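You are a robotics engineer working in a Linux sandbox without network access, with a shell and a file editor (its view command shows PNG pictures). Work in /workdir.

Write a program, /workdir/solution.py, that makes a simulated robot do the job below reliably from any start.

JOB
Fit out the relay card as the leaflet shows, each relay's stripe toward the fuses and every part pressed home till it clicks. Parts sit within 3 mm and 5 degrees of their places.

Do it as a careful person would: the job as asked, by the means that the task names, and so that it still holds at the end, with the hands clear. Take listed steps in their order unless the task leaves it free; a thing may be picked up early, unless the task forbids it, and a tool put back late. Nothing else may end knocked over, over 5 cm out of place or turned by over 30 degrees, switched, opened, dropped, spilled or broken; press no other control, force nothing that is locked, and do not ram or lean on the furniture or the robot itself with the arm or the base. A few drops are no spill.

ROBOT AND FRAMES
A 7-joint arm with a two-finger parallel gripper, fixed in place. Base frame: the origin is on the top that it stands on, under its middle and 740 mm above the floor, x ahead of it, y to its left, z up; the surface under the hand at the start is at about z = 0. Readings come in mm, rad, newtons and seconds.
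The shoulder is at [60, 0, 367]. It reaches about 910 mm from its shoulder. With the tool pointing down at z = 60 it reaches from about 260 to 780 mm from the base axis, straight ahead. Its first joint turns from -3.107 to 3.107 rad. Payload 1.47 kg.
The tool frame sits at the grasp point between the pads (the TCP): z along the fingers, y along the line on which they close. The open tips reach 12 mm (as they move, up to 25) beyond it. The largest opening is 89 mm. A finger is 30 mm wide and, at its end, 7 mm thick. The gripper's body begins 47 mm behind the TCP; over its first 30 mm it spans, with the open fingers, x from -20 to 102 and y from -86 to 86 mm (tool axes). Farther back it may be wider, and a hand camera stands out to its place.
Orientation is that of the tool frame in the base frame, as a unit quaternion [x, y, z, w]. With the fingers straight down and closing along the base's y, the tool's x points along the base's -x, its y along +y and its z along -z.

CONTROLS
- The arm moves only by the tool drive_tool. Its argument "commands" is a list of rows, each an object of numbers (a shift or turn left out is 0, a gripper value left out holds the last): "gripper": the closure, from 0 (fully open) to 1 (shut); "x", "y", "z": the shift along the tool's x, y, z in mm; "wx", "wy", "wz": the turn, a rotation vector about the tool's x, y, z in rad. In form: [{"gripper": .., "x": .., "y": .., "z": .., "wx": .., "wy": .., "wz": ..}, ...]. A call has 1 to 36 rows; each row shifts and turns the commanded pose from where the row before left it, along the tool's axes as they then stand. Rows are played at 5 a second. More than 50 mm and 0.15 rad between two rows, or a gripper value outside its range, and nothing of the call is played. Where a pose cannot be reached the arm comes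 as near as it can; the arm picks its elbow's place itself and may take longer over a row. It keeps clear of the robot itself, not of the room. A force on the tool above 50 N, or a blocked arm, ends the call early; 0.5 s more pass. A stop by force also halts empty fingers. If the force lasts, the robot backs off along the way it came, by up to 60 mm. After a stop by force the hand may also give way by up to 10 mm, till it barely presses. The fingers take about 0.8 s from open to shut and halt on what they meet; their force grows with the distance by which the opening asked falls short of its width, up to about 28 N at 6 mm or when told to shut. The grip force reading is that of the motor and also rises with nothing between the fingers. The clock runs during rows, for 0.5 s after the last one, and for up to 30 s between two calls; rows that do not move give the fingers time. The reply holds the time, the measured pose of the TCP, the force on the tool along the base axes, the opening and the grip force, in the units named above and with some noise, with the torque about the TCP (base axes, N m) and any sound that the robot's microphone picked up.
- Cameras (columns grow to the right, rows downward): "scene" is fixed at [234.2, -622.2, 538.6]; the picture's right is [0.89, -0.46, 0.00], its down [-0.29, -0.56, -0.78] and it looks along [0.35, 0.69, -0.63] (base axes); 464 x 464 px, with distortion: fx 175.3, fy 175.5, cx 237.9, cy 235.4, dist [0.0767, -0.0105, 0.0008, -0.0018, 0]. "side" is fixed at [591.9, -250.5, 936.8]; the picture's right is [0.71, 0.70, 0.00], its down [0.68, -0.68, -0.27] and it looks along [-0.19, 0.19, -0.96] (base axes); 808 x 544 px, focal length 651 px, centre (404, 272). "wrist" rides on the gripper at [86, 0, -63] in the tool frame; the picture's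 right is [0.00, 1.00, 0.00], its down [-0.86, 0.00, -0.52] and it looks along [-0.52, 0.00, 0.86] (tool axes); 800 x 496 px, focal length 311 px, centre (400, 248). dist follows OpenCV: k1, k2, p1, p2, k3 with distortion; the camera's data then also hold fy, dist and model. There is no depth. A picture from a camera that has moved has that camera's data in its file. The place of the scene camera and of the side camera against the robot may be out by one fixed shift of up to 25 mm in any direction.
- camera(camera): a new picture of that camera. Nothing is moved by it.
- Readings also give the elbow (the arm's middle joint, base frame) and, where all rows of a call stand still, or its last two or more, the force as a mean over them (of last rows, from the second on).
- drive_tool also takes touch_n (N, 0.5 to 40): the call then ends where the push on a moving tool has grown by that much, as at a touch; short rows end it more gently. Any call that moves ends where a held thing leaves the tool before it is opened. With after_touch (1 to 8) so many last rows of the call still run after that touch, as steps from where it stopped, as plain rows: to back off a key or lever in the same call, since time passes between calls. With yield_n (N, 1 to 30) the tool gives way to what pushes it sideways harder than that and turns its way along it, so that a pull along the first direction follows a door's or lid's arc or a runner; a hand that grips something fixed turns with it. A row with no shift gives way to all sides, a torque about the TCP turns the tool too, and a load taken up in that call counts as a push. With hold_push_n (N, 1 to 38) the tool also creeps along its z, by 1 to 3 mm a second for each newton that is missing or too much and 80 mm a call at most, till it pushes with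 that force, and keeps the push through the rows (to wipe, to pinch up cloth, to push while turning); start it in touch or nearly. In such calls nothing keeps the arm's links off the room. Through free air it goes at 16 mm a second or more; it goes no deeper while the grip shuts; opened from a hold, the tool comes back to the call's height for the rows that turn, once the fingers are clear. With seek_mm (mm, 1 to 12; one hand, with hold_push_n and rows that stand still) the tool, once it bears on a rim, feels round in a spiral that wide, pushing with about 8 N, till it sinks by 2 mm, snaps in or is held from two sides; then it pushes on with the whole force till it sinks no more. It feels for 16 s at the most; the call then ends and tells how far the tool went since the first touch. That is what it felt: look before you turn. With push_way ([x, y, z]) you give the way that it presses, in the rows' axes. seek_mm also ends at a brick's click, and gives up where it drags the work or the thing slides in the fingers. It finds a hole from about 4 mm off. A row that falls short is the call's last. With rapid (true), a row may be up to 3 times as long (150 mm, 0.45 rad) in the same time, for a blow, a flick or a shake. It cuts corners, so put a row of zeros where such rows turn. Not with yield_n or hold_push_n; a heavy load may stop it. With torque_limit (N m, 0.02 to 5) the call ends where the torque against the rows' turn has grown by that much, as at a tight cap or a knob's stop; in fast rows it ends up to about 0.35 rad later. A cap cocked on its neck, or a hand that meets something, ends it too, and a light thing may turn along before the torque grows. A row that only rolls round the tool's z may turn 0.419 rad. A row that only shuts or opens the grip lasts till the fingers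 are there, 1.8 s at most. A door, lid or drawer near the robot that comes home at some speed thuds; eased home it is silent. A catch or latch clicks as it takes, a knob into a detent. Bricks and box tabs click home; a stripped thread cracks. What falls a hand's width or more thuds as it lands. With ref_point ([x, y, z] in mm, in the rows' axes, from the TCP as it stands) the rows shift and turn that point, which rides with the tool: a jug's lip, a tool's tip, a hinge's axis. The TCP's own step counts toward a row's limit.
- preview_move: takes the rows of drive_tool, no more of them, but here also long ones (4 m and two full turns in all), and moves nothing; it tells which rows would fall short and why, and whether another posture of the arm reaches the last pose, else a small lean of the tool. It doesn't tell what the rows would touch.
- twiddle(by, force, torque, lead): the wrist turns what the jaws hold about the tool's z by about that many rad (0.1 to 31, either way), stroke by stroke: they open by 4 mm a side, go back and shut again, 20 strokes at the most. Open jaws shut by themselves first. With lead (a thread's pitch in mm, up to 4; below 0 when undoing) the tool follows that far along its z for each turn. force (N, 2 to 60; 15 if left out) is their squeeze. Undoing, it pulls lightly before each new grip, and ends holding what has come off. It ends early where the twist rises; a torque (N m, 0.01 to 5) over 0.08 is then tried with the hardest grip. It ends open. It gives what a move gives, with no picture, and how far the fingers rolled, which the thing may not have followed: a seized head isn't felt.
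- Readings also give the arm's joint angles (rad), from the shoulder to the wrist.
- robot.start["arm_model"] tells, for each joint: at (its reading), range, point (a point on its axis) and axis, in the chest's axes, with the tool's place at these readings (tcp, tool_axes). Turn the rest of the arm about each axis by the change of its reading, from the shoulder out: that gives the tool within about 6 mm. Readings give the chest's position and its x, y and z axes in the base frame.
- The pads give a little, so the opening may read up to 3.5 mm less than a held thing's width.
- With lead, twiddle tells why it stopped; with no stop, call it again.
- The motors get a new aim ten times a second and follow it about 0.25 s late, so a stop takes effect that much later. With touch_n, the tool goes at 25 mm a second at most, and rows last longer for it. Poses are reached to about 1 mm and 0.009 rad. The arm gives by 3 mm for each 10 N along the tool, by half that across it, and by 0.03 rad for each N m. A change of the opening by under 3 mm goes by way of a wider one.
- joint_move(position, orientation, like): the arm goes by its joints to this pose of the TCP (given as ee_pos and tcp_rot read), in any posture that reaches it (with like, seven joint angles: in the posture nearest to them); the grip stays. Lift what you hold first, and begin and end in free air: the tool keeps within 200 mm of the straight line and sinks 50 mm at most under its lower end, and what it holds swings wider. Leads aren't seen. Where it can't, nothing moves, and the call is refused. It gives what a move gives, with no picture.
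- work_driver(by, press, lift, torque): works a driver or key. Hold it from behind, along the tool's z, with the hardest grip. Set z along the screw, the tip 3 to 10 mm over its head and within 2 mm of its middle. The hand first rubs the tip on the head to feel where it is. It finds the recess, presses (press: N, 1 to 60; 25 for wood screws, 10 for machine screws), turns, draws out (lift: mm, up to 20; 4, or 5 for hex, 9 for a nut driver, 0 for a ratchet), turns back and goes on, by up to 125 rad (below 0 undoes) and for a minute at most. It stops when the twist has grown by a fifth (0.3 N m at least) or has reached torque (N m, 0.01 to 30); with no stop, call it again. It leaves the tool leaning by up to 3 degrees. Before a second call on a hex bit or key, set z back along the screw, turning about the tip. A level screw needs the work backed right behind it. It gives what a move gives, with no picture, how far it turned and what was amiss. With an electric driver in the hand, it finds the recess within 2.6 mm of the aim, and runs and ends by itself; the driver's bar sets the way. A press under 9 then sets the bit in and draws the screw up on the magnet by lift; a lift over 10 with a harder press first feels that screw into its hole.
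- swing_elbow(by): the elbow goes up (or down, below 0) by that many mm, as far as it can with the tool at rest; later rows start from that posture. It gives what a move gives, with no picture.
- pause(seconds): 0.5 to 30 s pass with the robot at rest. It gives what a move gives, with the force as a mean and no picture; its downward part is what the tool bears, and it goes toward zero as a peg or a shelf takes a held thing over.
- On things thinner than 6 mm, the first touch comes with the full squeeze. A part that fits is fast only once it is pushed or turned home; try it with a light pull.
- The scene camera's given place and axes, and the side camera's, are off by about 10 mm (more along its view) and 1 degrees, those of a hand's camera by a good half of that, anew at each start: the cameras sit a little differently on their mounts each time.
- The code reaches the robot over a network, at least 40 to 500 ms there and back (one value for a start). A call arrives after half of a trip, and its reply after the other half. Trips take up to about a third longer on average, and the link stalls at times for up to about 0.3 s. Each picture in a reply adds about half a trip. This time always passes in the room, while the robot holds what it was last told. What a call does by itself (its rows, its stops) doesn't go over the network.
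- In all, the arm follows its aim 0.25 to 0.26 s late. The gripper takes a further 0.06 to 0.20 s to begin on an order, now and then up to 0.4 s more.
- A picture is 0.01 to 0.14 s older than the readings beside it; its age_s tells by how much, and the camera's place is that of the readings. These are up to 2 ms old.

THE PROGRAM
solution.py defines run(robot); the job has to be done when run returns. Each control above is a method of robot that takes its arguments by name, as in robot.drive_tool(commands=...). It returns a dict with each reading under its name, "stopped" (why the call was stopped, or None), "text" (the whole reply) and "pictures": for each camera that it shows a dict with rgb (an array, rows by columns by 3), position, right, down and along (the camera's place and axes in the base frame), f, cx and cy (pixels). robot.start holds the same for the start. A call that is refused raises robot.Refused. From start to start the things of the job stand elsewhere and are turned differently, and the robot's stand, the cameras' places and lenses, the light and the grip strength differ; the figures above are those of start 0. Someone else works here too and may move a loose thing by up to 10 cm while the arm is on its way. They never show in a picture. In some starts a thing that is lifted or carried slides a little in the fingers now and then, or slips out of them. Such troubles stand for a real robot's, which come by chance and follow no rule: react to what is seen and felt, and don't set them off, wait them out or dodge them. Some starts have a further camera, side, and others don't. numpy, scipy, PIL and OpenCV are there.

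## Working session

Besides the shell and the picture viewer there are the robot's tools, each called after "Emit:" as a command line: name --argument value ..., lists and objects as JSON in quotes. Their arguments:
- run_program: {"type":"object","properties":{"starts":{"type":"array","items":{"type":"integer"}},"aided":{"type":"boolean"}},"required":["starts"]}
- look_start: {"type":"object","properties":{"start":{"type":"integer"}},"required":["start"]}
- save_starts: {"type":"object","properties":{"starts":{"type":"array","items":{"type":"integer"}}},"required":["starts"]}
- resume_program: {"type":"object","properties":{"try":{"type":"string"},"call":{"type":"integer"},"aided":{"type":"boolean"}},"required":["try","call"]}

Start 0 reads:
time_s: 0.0
ee_pos: [423.7, -185.8, 313.5]
tcp_rot: [0.0, 1.0, 0.0, 0.0]
contact_force: [0.5, -0.2, -0.5]
wrist_torque: [-0.04, -0.02, 0.0]
finger_gap: 88.7
grasp_force: 0.1
joint angles: [-0.716, -0.192, 0.23, 2.281, 0.051, 1.047, 2.628]
elbow: [62.8, 9.4, 662.5]
chest position: [-0.2, -0.0, 367.0]
chest axes: [[1.0, 0.0002, 0.0], [-0.0002, 1.0, 0.0], [0.0, 0.0, 1.0]]
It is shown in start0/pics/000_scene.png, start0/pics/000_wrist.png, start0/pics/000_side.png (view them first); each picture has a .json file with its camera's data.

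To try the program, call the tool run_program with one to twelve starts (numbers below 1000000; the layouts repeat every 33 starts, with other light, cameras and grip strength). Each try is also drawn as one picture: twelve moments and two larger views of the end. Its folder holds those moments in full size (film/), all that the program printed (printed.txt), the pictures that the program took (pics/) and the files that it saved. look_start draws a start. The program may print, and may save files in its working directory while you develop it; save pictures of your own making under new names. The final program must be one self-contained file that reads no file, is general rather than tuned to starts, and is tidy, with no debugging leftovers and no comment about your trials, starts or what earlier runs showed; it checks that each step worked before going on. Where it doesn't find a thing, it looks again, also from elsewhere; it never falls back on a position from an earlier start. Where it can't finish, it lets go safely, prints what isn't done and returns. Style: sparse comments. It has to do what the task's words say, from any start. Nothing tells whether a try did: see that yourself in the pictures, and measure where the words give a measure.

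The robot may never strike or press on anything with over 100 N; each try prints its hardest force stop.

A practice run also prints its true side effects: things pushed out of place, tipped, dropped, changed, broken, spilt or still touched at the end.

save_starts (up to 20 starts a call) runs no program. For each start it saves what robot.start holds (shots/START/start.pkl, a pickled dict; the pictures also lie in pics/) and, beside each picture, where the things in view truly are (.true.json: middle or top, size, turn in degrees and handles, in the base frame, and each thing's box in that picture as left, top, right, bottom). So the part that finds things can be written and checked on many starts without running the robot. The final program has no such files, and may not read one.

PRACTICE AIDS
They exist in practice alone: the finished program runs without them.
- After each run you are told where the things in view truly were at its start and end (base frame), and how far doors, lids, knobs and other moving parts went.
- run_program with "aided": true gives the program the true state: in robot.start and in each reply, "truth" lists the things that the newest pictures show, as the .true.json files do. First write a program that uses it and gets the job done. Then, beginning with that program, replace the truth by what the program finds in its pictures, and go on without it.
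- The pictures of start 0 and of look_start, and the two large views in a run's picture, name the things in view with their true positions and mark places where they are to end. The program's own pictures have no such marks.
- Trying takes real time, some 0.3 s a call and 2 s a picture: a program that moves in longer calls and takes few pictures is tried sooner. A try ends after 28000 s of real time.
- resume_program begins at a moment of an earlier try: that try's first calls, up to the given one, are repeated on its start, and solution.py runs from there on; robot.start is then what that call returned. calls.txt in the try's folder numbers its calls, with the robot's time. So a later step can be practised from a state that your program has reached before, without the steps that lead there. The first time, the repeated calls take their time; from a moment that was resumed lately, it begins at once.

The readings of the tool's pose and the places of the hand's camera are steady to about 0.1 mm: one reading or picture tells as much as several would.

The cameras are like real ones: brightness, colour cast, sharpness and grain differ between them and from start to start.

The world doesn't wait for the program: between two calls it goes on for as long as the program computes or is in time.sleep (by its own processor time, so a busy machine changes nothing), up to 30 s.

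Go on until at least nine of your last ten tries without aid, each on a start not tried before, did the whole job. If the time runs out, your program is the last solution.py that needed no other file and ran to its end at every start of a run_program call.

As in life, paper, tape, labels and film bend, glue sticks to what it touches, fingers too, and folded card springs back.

```bash
cd /workdir; ls -laR . | head -50; cat start0/pics/*.json; nproc; python3 -c "import cv2, numpy, scipy; print(cv2.__version__, numpy.__version__, scipy.__version__)"
```

```text
.:
total 16
drwxr-xr-x  4 agent agent 4096 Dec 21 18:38 .
drwxr-xr-x 22 root  root  4096 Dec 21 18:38 ..
drwxr-xr-x  2 agent agent 4096 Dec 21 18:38 pics
drwxr-xr-x  3 agent agent 4096 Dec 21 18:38 start0

./pics:
total 8
drwxr-xr-x 2 agent agent 4096 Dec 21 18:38 .
drwxr-xr-x 4 agent agent 4096 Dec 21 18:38 ..

./start0:
total 12
drwxr-xr-x 3 agent agent 4096 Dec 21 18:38 .
drwxr-xr-x 4 agent agent 4096 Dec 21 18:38 ..
drwxr-xr-x 2 agent agent 4096 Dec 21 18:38 pics

./start0/pics:
total 1284
drwxr-xr-x 2 agent agent   4096 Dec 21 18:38 .
drwxr-xr-x 3 agent agent   4096 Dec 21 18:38 ..
-rw-r--r-- 1 agent agent    275 Jan  1  1970 000_scene.json
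-rw-r--r-- 1 agent agent 256522 Jan  1  1970 000_scene.png
-rw-r--r-- 1 agent agent    195 Jan  1  1970 000_side.json
-rw-r--r-- 1 agent agent 524992 Jan  1  1970 000_side.png
-rw-r--r-- 1 agent agent    193 Jan  1  1970 000_wrist.json
-rw-r--r-- 1 agent agent 506698 Jan  1  1970 000_wrist.png
{"position": [234.2, -622.2, 538.6], "right": [0.8901, -0.4557, 0.0], "down": [-0.2861, -0.5589, -0.7783], "along": [0.3547, 0.6928, -0.6279], "f": 175.3, "cx": 237.9, "cy": 235.4, "fy": 175.5, "dist": [0.0767, -0.0105, 0.0008, -0.0018, 0], "model": "radial", "age_s": 0.111}{"position": [591.9, -250.5, 936.8], "right": [0.7104, 0.7038, 0.0], "down": [0.6772, -0.6837, -0.2719], "along": [-0.1913, 0.1932, -0.9623], "f": 651.1, "cx": 404.0, "cy": 272.0, "age_s": 0.103}{"position": [337.2, -186.7, 376.9], "right": [-0.0004, 1.0, 0.0002], "down": [0.8555, 0.0002, 0.5178], "along": [0.5178, 0.0004, -0.8555], "f": 311.3, "cx": 400.0, "cy": 248.0, "age_s": 0.031}2
4.12.0 2.3.5 1.16.1
```

View /workdir/start0/pics/000_scene.png

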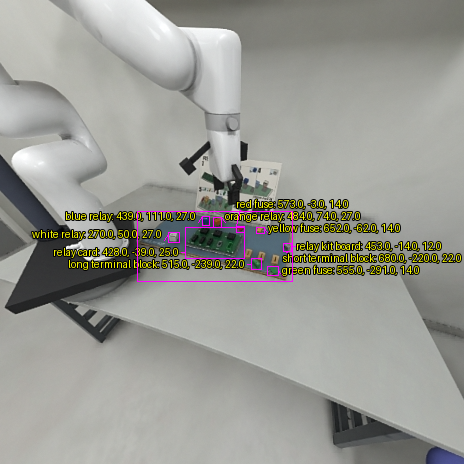

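View /workdir/start0/pics/000_wrist.png

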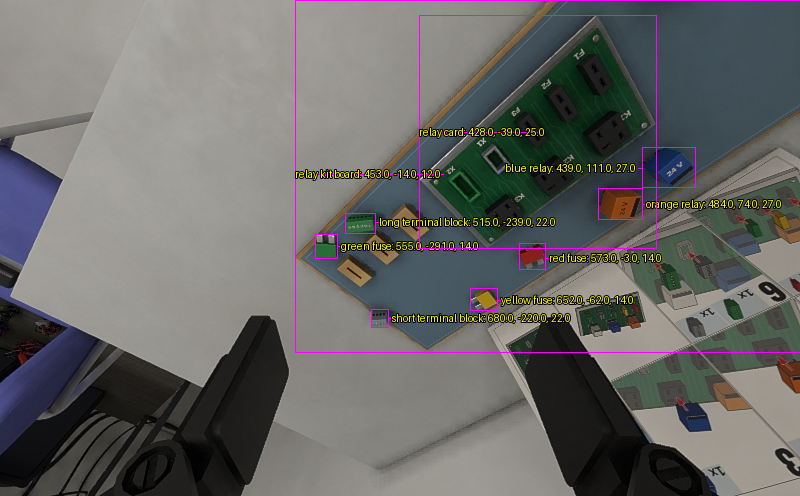

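View /workdir/start0/pics/000_side.png

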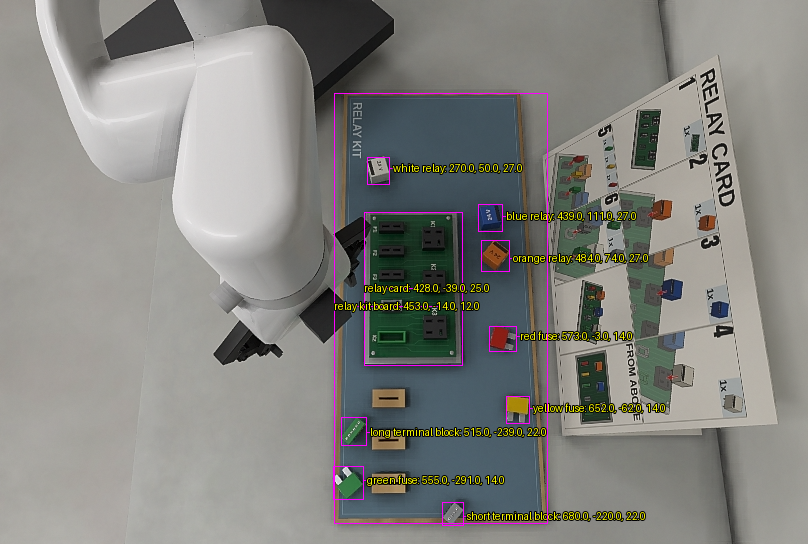

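Emit:
save_starts --starts '[0,1,2,3,4,5,6,7,8,9,10,11,12,13,14,15,16,17,18,19]'

```text
shots/0: start.pkl, pics/000_scene.true.json, pics/000_wrist.true.json, pics/000_side.true.json
shots/1: start.pkl, pics/000_scene.true.json, pics/000_wrist.true.json, pics/000_side.true.json
shots/2: start.pkl, pics/000_scene.true.json, pics/000_wrist.true.json, pics/000_side.true.json
shots/3: start.pkl, pics/000_scene.true.json, pics/000_wrist.true.json, pics/000_side.true.json
shots/4: start.pkl, pics/000_scene.true.json, pics/000_wrist.true.json, pics/000_side.true.json
shots/5: start.pkl, pics/000_scene.true.json, pics/000_wrist.true.json, pics/000_side.true.json
shots/6: start.pkl, pics/000_scene.true.json, pics/000_wrist.true.json, pics/000_side.true.json
shots/7: start.pkl, pics/000_scene.true.json, pics/000_wrist.true.json, pics/000_side.true.json
shots/8: start.pkl, pics/000_scene.true.json, pics/000_wrist.true.json, pics/000_side.true.json
shots/9: start.pkl, pics/000_scene.true.json, pics/000_wrist.true.json, pics/000_side.true.json
shots/10: start.pkl, pics/000_scene.true.json, pics/000_wrist.true.json, pics/000_side.true.json
shots/11: start.pkl, pics/000_scene.true.json, pics/000_wrist.true.json, pics/000_side.true.json
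shots/12: start.pkl, pics/000_scene.true.json, pics/000_wrist.true.json, pics/000_side.true.json
shots/13: start.pkl, pics/000_scene.true.json, pics/000_wrist.true.json, pics/000_side.true.json
shots/14: start.pkl, pics/000_scene.true.json, pics/000_wrist.true.json, pics/000_side.true.json
shots/15: start.pkl, pics/000_scene.true.json, pics/000_wrist.true.json, pics/000_side.true.json
shots/16: start.pkl, pics/000_scene.true.json, pics/000_wrist.true.json, pics/000_side.true.json
shots/17: start.pkl, pics/000_scene.true.json, pics/000_wrist.true.json, pics/000_side.true.json
shots/18: start.pkl, pics/000_scene.true.json, pics/000_wrist.true.json, pics/000_side.true.json
shots/19: start.pkl, pics/000_scene.true.json, pics/000_wrist.true.json, pics/000_side.true.json
```

Emit:
look_start --start 1

```text
time_s: 0.0
ee_pos: [453.6, -93.0, 302.4]
tcp_rot: [0.0, 1.0, 0.0, 0.0]
contact_force: [-0.2, 0.6, -0.6]
wrist_torque: [0.01, -0.01, 0.01]
finger_gap: 88.8
grasp_force: 0.1
joint angles: [-1.782, -0.948, 1.23, 2.243, 0.887, 1.421, 2.201]
elbow: [157.0, 211.6, 554.3]
chest position: [0.1, 0.1, 367.0]
chest axes: [[1.0, -0.0004, 0.0], [0.0004, 1.0, 0.0], [0.0, 0.0, 1.0]]
pictures: runs/002_start1/pics/000_scene.png, runs/002_start1/pics/000_wrist.png, runs/002_start1/pics/000_side.png
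```

```bash
cd /workdir; cat shots/0/pics/000_side.true.json; echo; python3 -c "
import pickle
s=pickle.load(open('shots/0/start.pkl','rb'))
for k,v in s.items():
    if k=='pictures':
        for c,p in v.items():
            print(c,{a:(b.shape if a=='rgb' else b) for a,b in p.items()})
    else: print(k,repr(v))
"; ls shots/0/pics
```

```text
{"time_s": 0.0, "things": [{"name": "orange relay", "centre": [484.0, 74.0, 27.0], "size": [28.0, 28.0, 36.0], "yaw": -175.0, "tilt": 0, "foot_top_z": [9.0, 45.0], "box": [481, 240, 509, 271]}, {"name": "blue relay", "centre": [439.0, 111.0, 27.0], "size": [28.0, 28.0, 36.0], "yaw": 144.0, "tilt": 0, "foot_top_z": [9.0, 45.0], "box": [478, 204, 502, 231]}, {"name": "white relay", "centre": [270.0, 50.0, 27.0], "size": [28.0, 28.0, 36.0], "yaw": -31.0, "tilt": 0, "foot_top_z": [9.0, 45.0], "box": [367, 157, 389, 184]}, {"name": "red fuse", "centre": [573.0, -3.0, 14.0], "size": [9.0, 29.0, 33.0], "yaw": -162.0, "tilt": 90, "foot_top_z": [9.0, 18.0], "box": [489, 326, 516, 351]}, {"name": "yellow fuse", "centre": [652.0, -62.0, 14.0], "size": [9.0, 29.0, 33.0], "yaw": -25.0, "tilt": 90, "foot_top_z": [9.0, 18.0], "box": [506, 396, 529, 423]}, {"name": "green fuse", "centre": [555.0, -291.0, 14.0], "size": [9.0, 29.0, 33.0], "yaw": 10.0, "tilt": 90, "foot_top_z": [9.0, 18.0], "box": [333, 466, 363, 499]}, {"name": "short terminal block", "centre": [680.0, -220.0, 22.0], "size": [15.0, 24.0, 26.0], "yaw": -175.0, "tilt": 0, "foot_top_z": [9.0, 35.0], "box": [442, 502, 463, 525]}, {"name": "long terminal block", "centre": [515.0, -239.0, 22.0], "size": [15.0, 34.0, 26.0], "yaw": -173.0, "tilt": 0, "foot_top_z": [9.0, 35.0], "box": [341, 417, 366, 445]}, {"name": "relay card", "centre": [428.0, -39.0, 25.0], "size": [226.0, 136.0, 32.0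], "yaw": -45.0, "tilt": 0, "foot_top_z": [9.0, 41.0], "box": [364, 212, 462, 365]}, {"name": "relay kit board", "centre": [453.0, -14.0, 12.0], "size": [640.0, 280.0, 23.0], "yaw": -45.0, "tilt": 0, "foot_top_z": [0.0, 23.0], "box": [334, 93, 547, 523]}]}
stopped None
text 'time_s: 0.0\nee_pos: [423.7, -185.8, 313.5]\ntcp_rot: [0.0, 1.0, 0.0, 0.0]\ncontact_force: [0.5, -0.2, -0.5]\nwrist_torque: [-0.04, -0.02, 0.0]\nfinger_gap: 88.7\ngrasp_force: 0.1\njoint angles: [-0.716, -0.192, 0.23, 2.281, 0.051, 1.047, 2.628]\nelbow: [62.8, 9.4, 662.5]\nchest position: [-0.2, -0.0, 367.0]\nchest axes: [[1.0, 0.0002, 0.0], [-0.0002, 1.0, 0.0], [0.0, 0.0, 1.0]]'
time_s 0.0
ee_pos [423.7, -185.8, 313.5]
tcp_rot [0.0, 1.0, 0.0, 0.0]
contact_force [0.5, -0.2, -0.5]
wrist_torque [-0.04, -0.02, 0.0]
finger_gap 88.7
grasp_force 0.1
joint angles [-0.716, -0.192, 0.23, 2.281, 0.051, 1.047, 2.628]
elbow [62.8, 9.4, 662.5]
chest position [-0.2, -0.0, 367.0]
chest axes [[1.0, 0.0002, 0.0], [-0.0002, 1.0, 0.0], [0.0, 0.0, 1.0]]
scene {'position': array([ 234.2, -622.2,  538.6]), 'right': array([ 0.8901, -0.4557,  0.    ]), 'down': array([-0.2861, -0.5589, -0.7783]), 'along': array([ 0.3547,  0.6928, -0.6279]), 'f': 175.3, 'cx': 237.9, 'cy': 235.4, 'fy': 175.5, 'dist': array([ 0.0767, -0.0105,  0.0008, -0.0018,  0.    ]), 'model': 'radial', 'age_s': 0.111, 'rgb': (464, 464, 3)}
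wrist {'position': array([ 337.2, -186.7,  376.9]), 'right': array([-4.e-04,  1.e+00,  2.e-04]), 'down': array([8.555e-01, 2.000e-04, 5.178e-01]), 'along': array([ 5.178e-01,  4.000e-04, -8.555e-01]), 'f': 311.3, 'cx': 400.0, 'cy': 248.0, 'age_s': 0.031, 'rgb': (496, 800, 3)}
side {'position': array([ 591.9, -250.5,  936.8]), 'right': array([0.7104, 0.7038, 0.    ]), 'down': array([ 0.6772, -0.6837, -0.2719]), 'along': array([-0.1913,  0.1932, -0.9623]), 'f': 651.1, 'cx': 404.0, 'cy': 272.0, 'age_s': 0.103, 'rgb': (544, 808, 3)}
arm_model {'at': [-0.71471, -0.19181, 0.23056, 2.28115, 0.05044, 1.0479, 2.62777], 'range': [[-3.05433, 3.05433], [-2.02458, 2.05949], [-3.05433, 3.05433], [-0.05236, 3.15905], [-3.05433, 3.05433], [-1.65806, 3.10669], [-3.05433, 3.05433]], 'point': [[60.0, 0.0, 0.0], [60.0, 0.0, 0.0], [17.8, 36.6, 287.7], [63.6, 12.8, 297.4], [357.6, -148.6, 193.4], [357.6, -148.6, 193.4], [423.8, -185.9, 96.4]], 'axis': [[0.0, 0.0, 1.0], [0.6554, 0.7553, 0.0], [-0.1439, 0.1249, 0.9817], [0.4687, 0.8823, -0.0435], [0.7546, -0.4255, -0.4995], [0.4912, 0.871, 0.0001], [0.0, 0.0001, -1.0]], 'slides': [False, False, False, False, False, False, False], 'tcp': [423.8, -185.9, -53.4], 'tool_axes': [[-1.0, -0.0003, 0.0], [-0.0003, 1.0, 0.0001], [0.0, 0.0001, -1.0]]}
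000_scene.json
000_scene.png
000_scene.true.json
000_side.json
000_side.png
000_side.true.json
000_wrist.json
000_wrist.png
000_wrist.true.json
```

Emit:
save_starts --starts '[20,21,22,23,24,25,26,27,28,29,30,31,32]'

```text
shots/20: start.pkl, pics/000_scene.true.json, pics/000_wrist.true.json, pics/000_side.true.json
shots/21: start.pkl, pics/000_scene.true.json, pics/000_wrist.true.json, pics/000_side.true.json
shots/22: start.pkl, pics/000_scene.true.json, pics/000_wrist.true.json, pics/000_side.true.json
shots/23: start.pkl, pics/000_scene.true.json, pics/000_wrist.true.json, pics/000_side.true.json
shots/24: start.pkl, pics/000_scene.true.json, pics/000_wrist.true.json, pics/000_side.true.json
shots/25: start.pkl, pics/000_scene.true.json, pics/000_wrist.true.json, pics/000_side.true.json
shots/26: start.pkl, pics/000_scene.true.json, pics/000_wrist.true.json, pics/000_side.true.json
shots/27: start.pkl, pics/000_scene.true.json, pics/000_wrist.true.json, pics/000_side.true.json
shots/28: start.pkl, pics/000_scene.true.json, pics/000_wrist.true.json, pics/000_side.true.json
shots/29: start.pkl, pics/000_scene.true.json, pics/000_wrist.true.json, pics/000_side.true.json
shots/30: start.pkl, pics/000_scene.true.json, pics/000_wrist.true.json, pics/000_side.true.json
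shots/31: start.pkl, pics/000_scene.true.json, pics/000_wrist.true.json, pics/000_side.true.json
shots/32: start.pkl, pics/000_scene.true.json, pics/000_wrist.true.json, pics/000_side.true.json
```

View /workdir/runs/002_start1/pics/000_side.png

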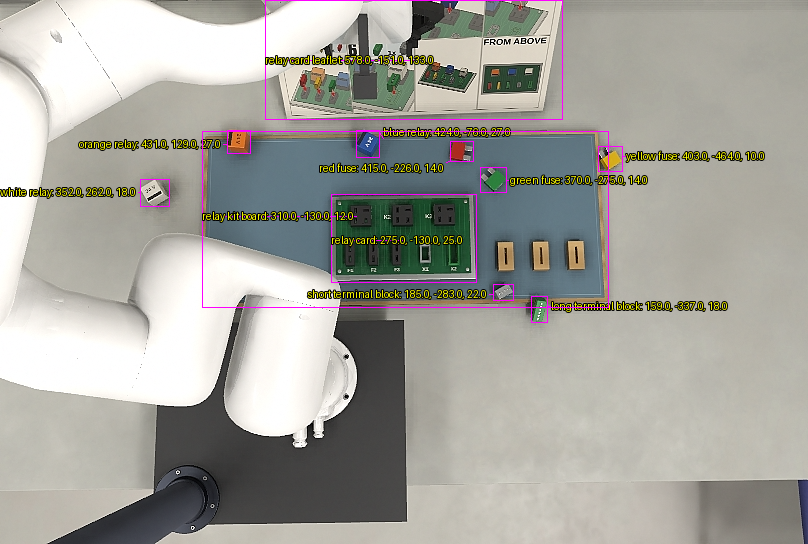

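View /workdir/runs/002_start1/pics/000_wrist.png

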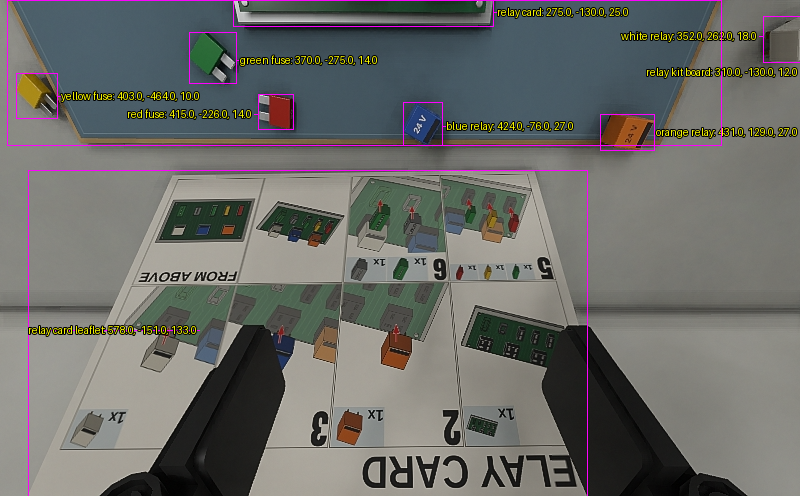

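```bash
cd /workdir; cat > /tmp/survey.py <<'E'
import pickle, json, glob, numpy as np, cv2
for i in range(33):
    s=pickle.load(open(f'shots/{i}/start.pkl','rb'))
    T={}
    for f in glob.glob(f'shots/{i}/pics/*.true.json'):
        for t in json.load(open(f))['things']: T[t['name']]=t
    b=T['relay kit board']; c=T['relay card']
    a=np.radians(c['yaw']); R=np.array([[np.cos(a),-np.sin(a)],[np.sin(a),np.cos(a)]])
    print(i,list(s['pictures']),'ee',s['ee_pos'],'board',b['centre'],b['yaw'],b['size'],'card',c['centre'],c['yaw'], 'wf',s['pictures']['wrist']['f'],s['pictures']['wrist']['rgb'].shape, 'dist' in s['pictures']['wrist'])
    for n,t in T.items():
        if n in('relay card',):continue
        p=R.T@(np.array(t['centre'][:2])-c['centre'][:2])
        print('    %-22s'%n,t['centre'],'r=%.0f'%np.hypot(*t['centre'][:2]),'loc',p.round(0),t['size'],t['yaw'],t['tilt'],t['foot_top_z'])
E
python3 /tmp/survey.py > /tmp/survey.txt; grep -v '^    ' /tmp/survey.txt; grep leaflet /tmp/survey.txt; cut -c5-26 /tmp/survey.txt | grep -v '\[' | sort | uniq -c | sort -rn | head -20
```

```text
0 ['scene', 'wrist', 'side'] ee [423.7, -185.8, 313.5] board [453.0, -14.0, 12.0] -45.0 [640.0, 280.0, 23.0] card [428.0, -39.0, 25.0] -45.0 wf 311.3 (496, 800, 3) False
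1 ['scene', 'wrist', 'side'] ee [453.6, -93.0, 302.4] board [310.0, -130.0, 12.0] -90.0 [640.0, 280.0, 23.0] card [275.0, -130.0, 25.0] -90.0 wf 311.3 (496, 800, 3) False
    relay card leaflet     [578.0, -151.0, 133.0] r=597 loc [ 21. 303.] [420.0, 193.0, 265.0] -89.0 0 [0.0, 265.0]
      2 yellow fuse           
      2 white relay           
      2 short terminal block  
      2 scene', 'wrist', 'side
      2 relay kit board       
      2 red fuse              
      2 orange relay          
      2 long terminal block   
      2 green fuse            
      2 blue relay            
      1 relay card leaflet    Traceback (most recent call last):
  File "/tmp/survey.py", line 7, in <module>
    b=T['relay kit board']; c=T['relay card']
      ~^^^^^^^^^^^^^^^^^^^
KeyError: 'relay kit board'
```

```bash
cd /workdir; mkdir -p dev; cat > /tmp/mont.py <<'E'
import pickle, numpy as np, cv2
for cam,n,sz in (('wrist',12,(600,372)),('side',12,(600,404))):
  ims=[]
  for i in range(33):
    s=pickle.load(open(f'shots/{i}/start.pkl','rb'))
    if cam not in s['pictures']: continue
    im=cv2.resize(s['pictures'][cam]['rgb'][...,::-1],sz,interpolation=cv2.INTER_AREA)
    cv2.putText(im,str(i),(5,25),0,0.9,(0,255,255),2)
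    ims.append(im)
  while len(ims)%n: ims.append(np.zeros_like(ims[0]))
  for k in range(len(ims)//n):
    g=ims[k*n:(k+1)*n]
    cv2.imwrite(f'dev/m_{cam}_{k}.jpg',np.vstack([np.hstack(g[r*3:r*3+3]) for r in range(4)]))
E
python3 /tmp/mont.py; ls dev
```

```text
m_side_0.jpg
m_side_1.jpg
m_side_2.jpg
m_wrist_0.jpg
m_wrist_1.jpg
m_wrist_2.jpg
```

```bash
cd /workdir; cat > /tmp/survey.py <<'E'
import pickle, json, glob, numpy as np, cv2
for i in range(33):
    s=pickle.load(open(f'shots/{i}/start.pkl','rb'))
    T={}
    for f in glob.glob(f'shots/{i}/pics/*.true.json'):
        for t in json.load(open(f))['things']: T[t['name']]=t
    b=T.get('relay kit board',{}); c=T.get('relay card',{'yaw':0,'centre':[0,0,0]})
    a=np.radians(c['yaw']); R=np.array([[np.cos(a),-np.sin(a)],[np.sin(a),np.cos(a)]])
    print(i,len(s['pictures']),'ee',s['ee_pos'],'board',b.get('centre'),b.get('yaw'),b.get('size'),'card',c['centre'],c['yaw'],c.get('size'), 'wf',s['pictures']['wrist']['f'],s['pictures']['wrist']['rgb'].shape, 'dist' in s['pictures']['wrist'], len(T))
    for n,t in T.items():
        if n in('relay card',):continue
        p=R.T@(np.array(t['centre'][:2])-c['centre'][:2])
        print('    %-22s'%n,t['centre'],'r=%.0f'%np.hypot(*t['centre'][:2]),'loc',p.round(0),t['size'],t['yaw'],t['tilt'],t['foot_top_z'])
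E
python3 /tmp/survey.py > /tmp/survey.txt; grep -v '^    ' /tmp/survey.txt; grep leaflet /tmp/survey.txt; grep '^    ' /tmp/survey.txt| cut -c5-26  | sort | uniq -c | sort -rn | head -20
```

```text
0 3 ee [423.7, -185.8, 313.5] board [453.0, -14.0, 12.0] -45.0 [640.0, 280.0, 23.0] card [428.0, -39.0, 25.0] -45.0 [226.0, 136.0, 32.0] wf 311.3 (496, 800, 3) False 10
1 3 ee [453.6, -93.0, 302.4] board [310.0, -130.0, 12.0] -90.0 [640.0, 280.0, 23.0] card [275.0, -130.0, 25.0] -90.0 [226.0, 136.0, 32.0] wf 311.3 (496, 800, 3) False 11
2 3 ee [347.8, -375.2, 327.2] board None None None card [463.0, -74.0, 25.0] -45.0 [226.0, 136.0, 32.0] wf 311.3 (496, 800, 3) False 9
3 3 ee [415.6, -330.4, 253.1] board [260.0, -280.0, 12.0] -90.0 [640.0, 280.0, 23.0] card [225.0, -280.0, 25.0] -90.0 [226.0, 136.0, 32.0] wf 311.3 (496, 800, 3) False 11
4 3 ee [367.6, -334.5, 282.3] board [470.0, -310.0, 12.0] -180.0 [640.0, 280.0, 23.0] card [470.0, -275.0, 25.0] -180.0 [226.0, 136.0, 32.0] wf 311.3 (496, 800, 3) False 11
5 3 ee [298.6, 286.4, 305.2] board [430.0, 310.0, 12.0] 0.0 [640.0, 280.0, 23.0] card [430.0, 275.0, 25.0] 0.0 [226.0, 136.0, 32.0] wf 311.3 (496, 800, 3) False 11
6 3 ee [371.7, 380.8, 327.8] board [330.0, 260.0, 12.0] 0.0 [640.0, 280.0, 23.0] card [330.0, 225.0, 25.0] 0.0 [226.0, 136.0, 32.0] wf 311.3 (496, 800, 3) False 11
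7 3 ee [303.7, 303.0, 306.2] board [480.0, 310.0, 12.0] 0.0 [640.0, 280.0, 23.0] card [480.0, 275.0, 25.0] 0.0 [226.0, 136.0, 32.0] wf 311.3 (496, 800, 3) False 11
8 3 ee [414.9, -205.1, 322.2] board [260.0, -380.0, 12.0] -90.0 [640.0, 280.0, 23.0] card [225.0, -380.0, 25.0] -90.0 [226.0, 136.0, 32.0] wf 311.3 (496, 800, 3) False 11
9 3 ee [451.8, -101.8, 358.2] board None None None card [0, 0, 0] 0 None wf 311.3 (496, 800, 3) False 9
10 3 ee [461.1, 230.4, 305.4] board [480.0, 260.0, 12.0] 0.0 [640.0, 280.0, 23.0] card [480.0, 225.0, 25.0] 0.0 [226.0, 136.0, 32.0] wf 311.3 (496, 800, 3) False 11
11 3 ee [317.2, -271.8, 320.9] board [310.0, -330.0, 12.0] -90.0 [640.0, 280.0, 23.0] card [275.0, -330.0, 25.0] -90.0 [226.0, 136.0, 32.0] wf 311.3 (496, 800, 3) False 11
12 3 ee [352.3, -200.6, 313.9] board [488.0, -49.0, 12.0] -45.0 [640.0, 280.0, 23.0] card [463.0, -74.0, 25.0] -45.0 [226.0, 136.0, 32.0] wf 311.3 (496, 800, 3) False 10
13 3 ee [419.7, -304.5, 347.3] board [470.0, -310.0, 12.0] -180.0 [640.0, 280.0, 23.0] card [470.0, -275.0, 25.0] -180.0 [226.0, 136.0, 32.0] wf 311.3 (496, 800, 3) False 11
14 3 ee [448.6, -4.7, 297.9] board [480.0, 310.0, 12.0] 0.0 [640.0, 280.0, 23.0] card [480.0, 275.0, 25.0] 0.0 [226.0, 136.0, 32.0] wf 311.3 (496, 800, 3) False 10
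15 3 ee [336.5, -327.3, 294.3] board [488.0, -120.0, 12.0] -45.0 [640.0, 280.0, 23.0] card [463.0, -145.0, 25.0] -45.0 [226.0, 136.0, 32.0] wf 311.3 (496, 800, 3) False 10
16 3 ee [117.4, 457.2, 259.1] board [330.0, 260.0, 12.0] 0.0 [640.0, 280.0, 23.0] card [330.0, 225.0, 25.0] 0.0 [226.0, 136.0, 32.0] wf 311.3 (496, 800, 3) False 11
17 3 ee [90.8, 472.5, 257.2] board None None None card [0, 0, 0] 0 None wf 311.3 (496, 800, 3) False 9
18 3 ee [395.2, 240.7, 352.3] board [382.0, 57.0, 12.0] -45.0 [640.0, 280.0, 23.0] card [357.0, 32.0, 25.0] -45.0 [226.0, 136.0, 32.0] wf 311.3 (496, 800, 3) False 11
19 3 ee [443.3, 56.4, 305.5] board [330.0, 310.0, 12.0] 0.0 [640.0, 280.0, 23.0] card [330.0, 275.0, 25.0] 0.0 [226.0, 136.0, 32.0] wf 311.3 (496, 800, 3) False 10
20 3 ee [428.4, -161.5, 323.1] board [453.0, -85.0, 12.0] -45.0 [640.0, 280.0, 23.0] card [428.0, -110.0, 25.0] -45.0 [226.0, 136.0, 32.0] wf 311.3 (496, 800, 3) False 11
21 3 ee [449.0, 112.3, 283.2] board [480.0, 210.0, 12.0] 0.0 [640.0, 280.0, 23.0] card [480.0, 175.0, 25.0] 0.0 [226.0, 136.0, 32.0] wf 311.3 (496, 800, 3) False 11
22 3 ee [372.2, 122.0, 268.3] board [380.0, 260.0, 12.0] 0.0 [640.0, 280.0, 23.0] card [380.0, 225.0, 25.0] 0.0 [226.0, 136.0, 32.0] wf 311.3 (496, 800, 3) False 11
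23 3 ee [516.7, 135.1, 252.1] board [430.0, 310.0, 12.0] 0.0 [640.0, 280.0, 23.0] card [430.0, 275.0, 25.0] 0.0 [226.0, 136.0, 32.0] wf 311.3 (496, 800, 3) False 10
24 3 ee [101.7, 480.3, 330.7] board None None None card [0, 0, 0] 0 None wf 311.3 (496, 800, 3) False 9
25 3 ee [460.2, 50.5, 303.5] board [453.0, -85.0, 12.0] -45.0 [640.0, 280.0, 23.0] card [428.0, -110.0, 25.0] -45.0 [226.0, 136.0, 32.0] wf 311.3 (496, 800, 3) False 11
26 3 ee [349.3, 361.5, 251.6] board [480.0, 260.0, 12.0] 0.0 [640.0, 280.0, 23.0] card [480.0, 225.0, 25.0] 0.0 [226.0, 136.0, 32.0] wf 311.3 (496, 800, 3) False 11
27 3 ee [359.1, -325.4, 273.8] board [310.0, -230.0, 12.0] -90.0 [640.0, 280.0, 23.0] card [275.0, -230.0, 25.0] -90.0 [226.0, 136.0, 32.0] wf 311.3 (496, 800, 3) False 11
28 3 ee [441.3, -140.1, 298.7] board [310.0, -330.0, 12.0] -90.0 [640.0, 280.0, 23.0] card [275.0, -330.0, 25.0] -90.0 [226.0, 136.0, 32.0] wf 311.3 (496, 800, 3) False 11
29 3 ee [462.4, 228.1, 297.0] board None None None card [0, 0, 0] 0 None wf 311.3 (496, 800, 3) False 9
30 3 ee [448.2, -116.0, 298.2] board [453.0, -14.0, 12.0] -45.0 [640.0, 280.0, 23.0] card [428.0, -39.0, 25.0] -45.0 [226.0, 136.0, 32.0] wf 311.3 (496, 800, 3) False 11
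31 3 ee [461.7, -35.2, 308.8] board [380.0, 260.0, 12.0] 0.0 [640.0, 280.0, 23.0] card [380.0, 225.0, 25.0] 0.0 [226.0, 136.0, 32.0] wf 311.3 (496, 800, 3) False 10
32 3 ee [402.2, 197.5, 337.6] board [480.0, 310.0, 12.0] 0.0 [640.0, 280.0, 23.0] card [480.0, 275.0, 25.0] 0.0 [226.0, 136.0, 32.0] wf 311.3 (496, 800, 3) False 10
    relay card leaflet     [578.0, -151.0, 133.0] r=597 loc [ 21. 303.] [420.0, 193.0, 265.0] -89.0 0 [0.0, 265.0]
    relay card leaflet     [530.0, -323.0, 133.0] r=621 loc [ 43. 305.] [420.0, 193.0, 265.0] -90.0 0 [0.0, 265.0]
    relay card leaflet     [462.0, -576.0, 133.0] r=738 loc [  8. 301.] [420.0, 193.0, 265.0] 180.0 0 [0.0, 265.0]
    relay card leaflet     [426.0, 575.0, 133.0] r=716 loc [ -4. 300.] [420.0, 193.0, 265.0] 0.0 0 [0.0, 265.0]
    relay card leaflet     [338.0, 517.0, 133.0] r=618 loc [  8. 292.] [420.0, 193.0, 265.0] 0.0 0 [0.0, 265.0]
    relay card leaflet     [480.0, 575.0, 133.0] r=749 loc [  0. 300.] [420.0, 193.0, 265.0] 0.0 0 [0.0, 265.0]
    relay card leaflet     [529.0, -419.0, 133.0] r=675 loc [ 39. 304.] [420.0, 193.0, 265.0] -91.0 0 [0.0, 265.0]
    relay card leaflet     [521.0, -440.0, 133.0] r=682 loc [ 521. -440.] [420.0, 193.0, 265.0] -89.0 0 [0.0, 265.0]
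    relay card leaflet     [494.0, 531.0, 133.0] r=725 loc [ 14. 306.] [420.0, 193.0, 265.0] 0.0 0 [0.0, 265.0]
    relay card leaflet     [575.0, -337.0, 133.0] r=666 loc [  7. 300.] [420.0, 193.0, 265.0] -91.0 0 [0.0, 265.0]
    relay card leaflet     [470.0, -575.0, 133.0] r=743 loc [  0. 300.] [420.0, 193.0, 265.0] -180.0 0 [0.0, 265.0]
    relay card leaflet     [330.0, 525.0, 133.0] r=620 loc [  0. 300.] [420.0, 193.0, 265.0] 0.0 0 [0.0, 265.0]
    relay card leaflet     [480.0, 575.0, 133.0] r=749 loc [480. 575.] [420.0, 193.0, 265.0] 0.0 0 [0.0, 265.0]
    relay card leaflet     [548.0, 271.0, 133.0] r=611 loc [-34. 304.] [420.0, 193.0, 265.0] -46.0 0 [0.0, 265.0]
    relay card leaflet     [701.0, 45.0, 133.0] r=702 loc [ 83. 303.] [420.0, 193.0, 265.0] -45.0 0 [0.0, 265.0]
    relay card leaflet     [480.0, 475.0, 133.0] r=675 loc [  0. 300.] [420.0, 193.0, 265.0] 0.0 0 [0.0, 265.0]
    relay card leaflet     [380.0, 525.0, 133.0] r=648 loc [  0. 300.] [420.0, 193.0, 265.0] 0.0 0 [0.0, 265.0]
    relay card leaflet     [380.0, 575.0, 133.0] r=689 loc [380. 575.] [420.0, 193.0, 265.0] 0.0 0 [0.0, 265.0]
    relay card leaflet     [640.0, 102.0, 133.0] r=648 loc [  0. 300.] [420.0, 193.0, 265.0] -45.0 0 [0.0, 265.0]
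    relay card leaflet     [481.0, 525.0, 133.0] r=712 loc [  1. 300.] [420.0, 193.0, 265.0] 1.0 0 [0.0, 265.0]
    relay card leaflet     [572.0, -163.0, 133.0] r=595 loc [-67. 297.] [420.0, 193.0, 265.0] -91.0 0 [0.0, 265.0]
    relay card leaflet     [575.0, -318.0, 133.0] r=657 loc [-12. 300.] [420.0, 193.0, 265.0] -91.0 0 [0.0, 265.0]
    relay card leaflet     [710.0, 32.0, 133.0] r=711 loc [710.  32.] [420.0, 193.0, 265.0] -45.0 0 [0.0, 265.0]
    relay card leaflet     [631.0, 189.0, 133.0] r=659 loc [-18. 305.] [420.0, 193.0, 265.0] -45.0 0 [0.0, 265.0]
     33 yellow fuse           
     33 white relay           
     33 short terminal block  
     33 red fuse              
     33 orange relay          
     33 long terminal block   
     33 green fuse            
     33 blue relay            
     28 relay kit board       
     24 relay card leaflet    
```

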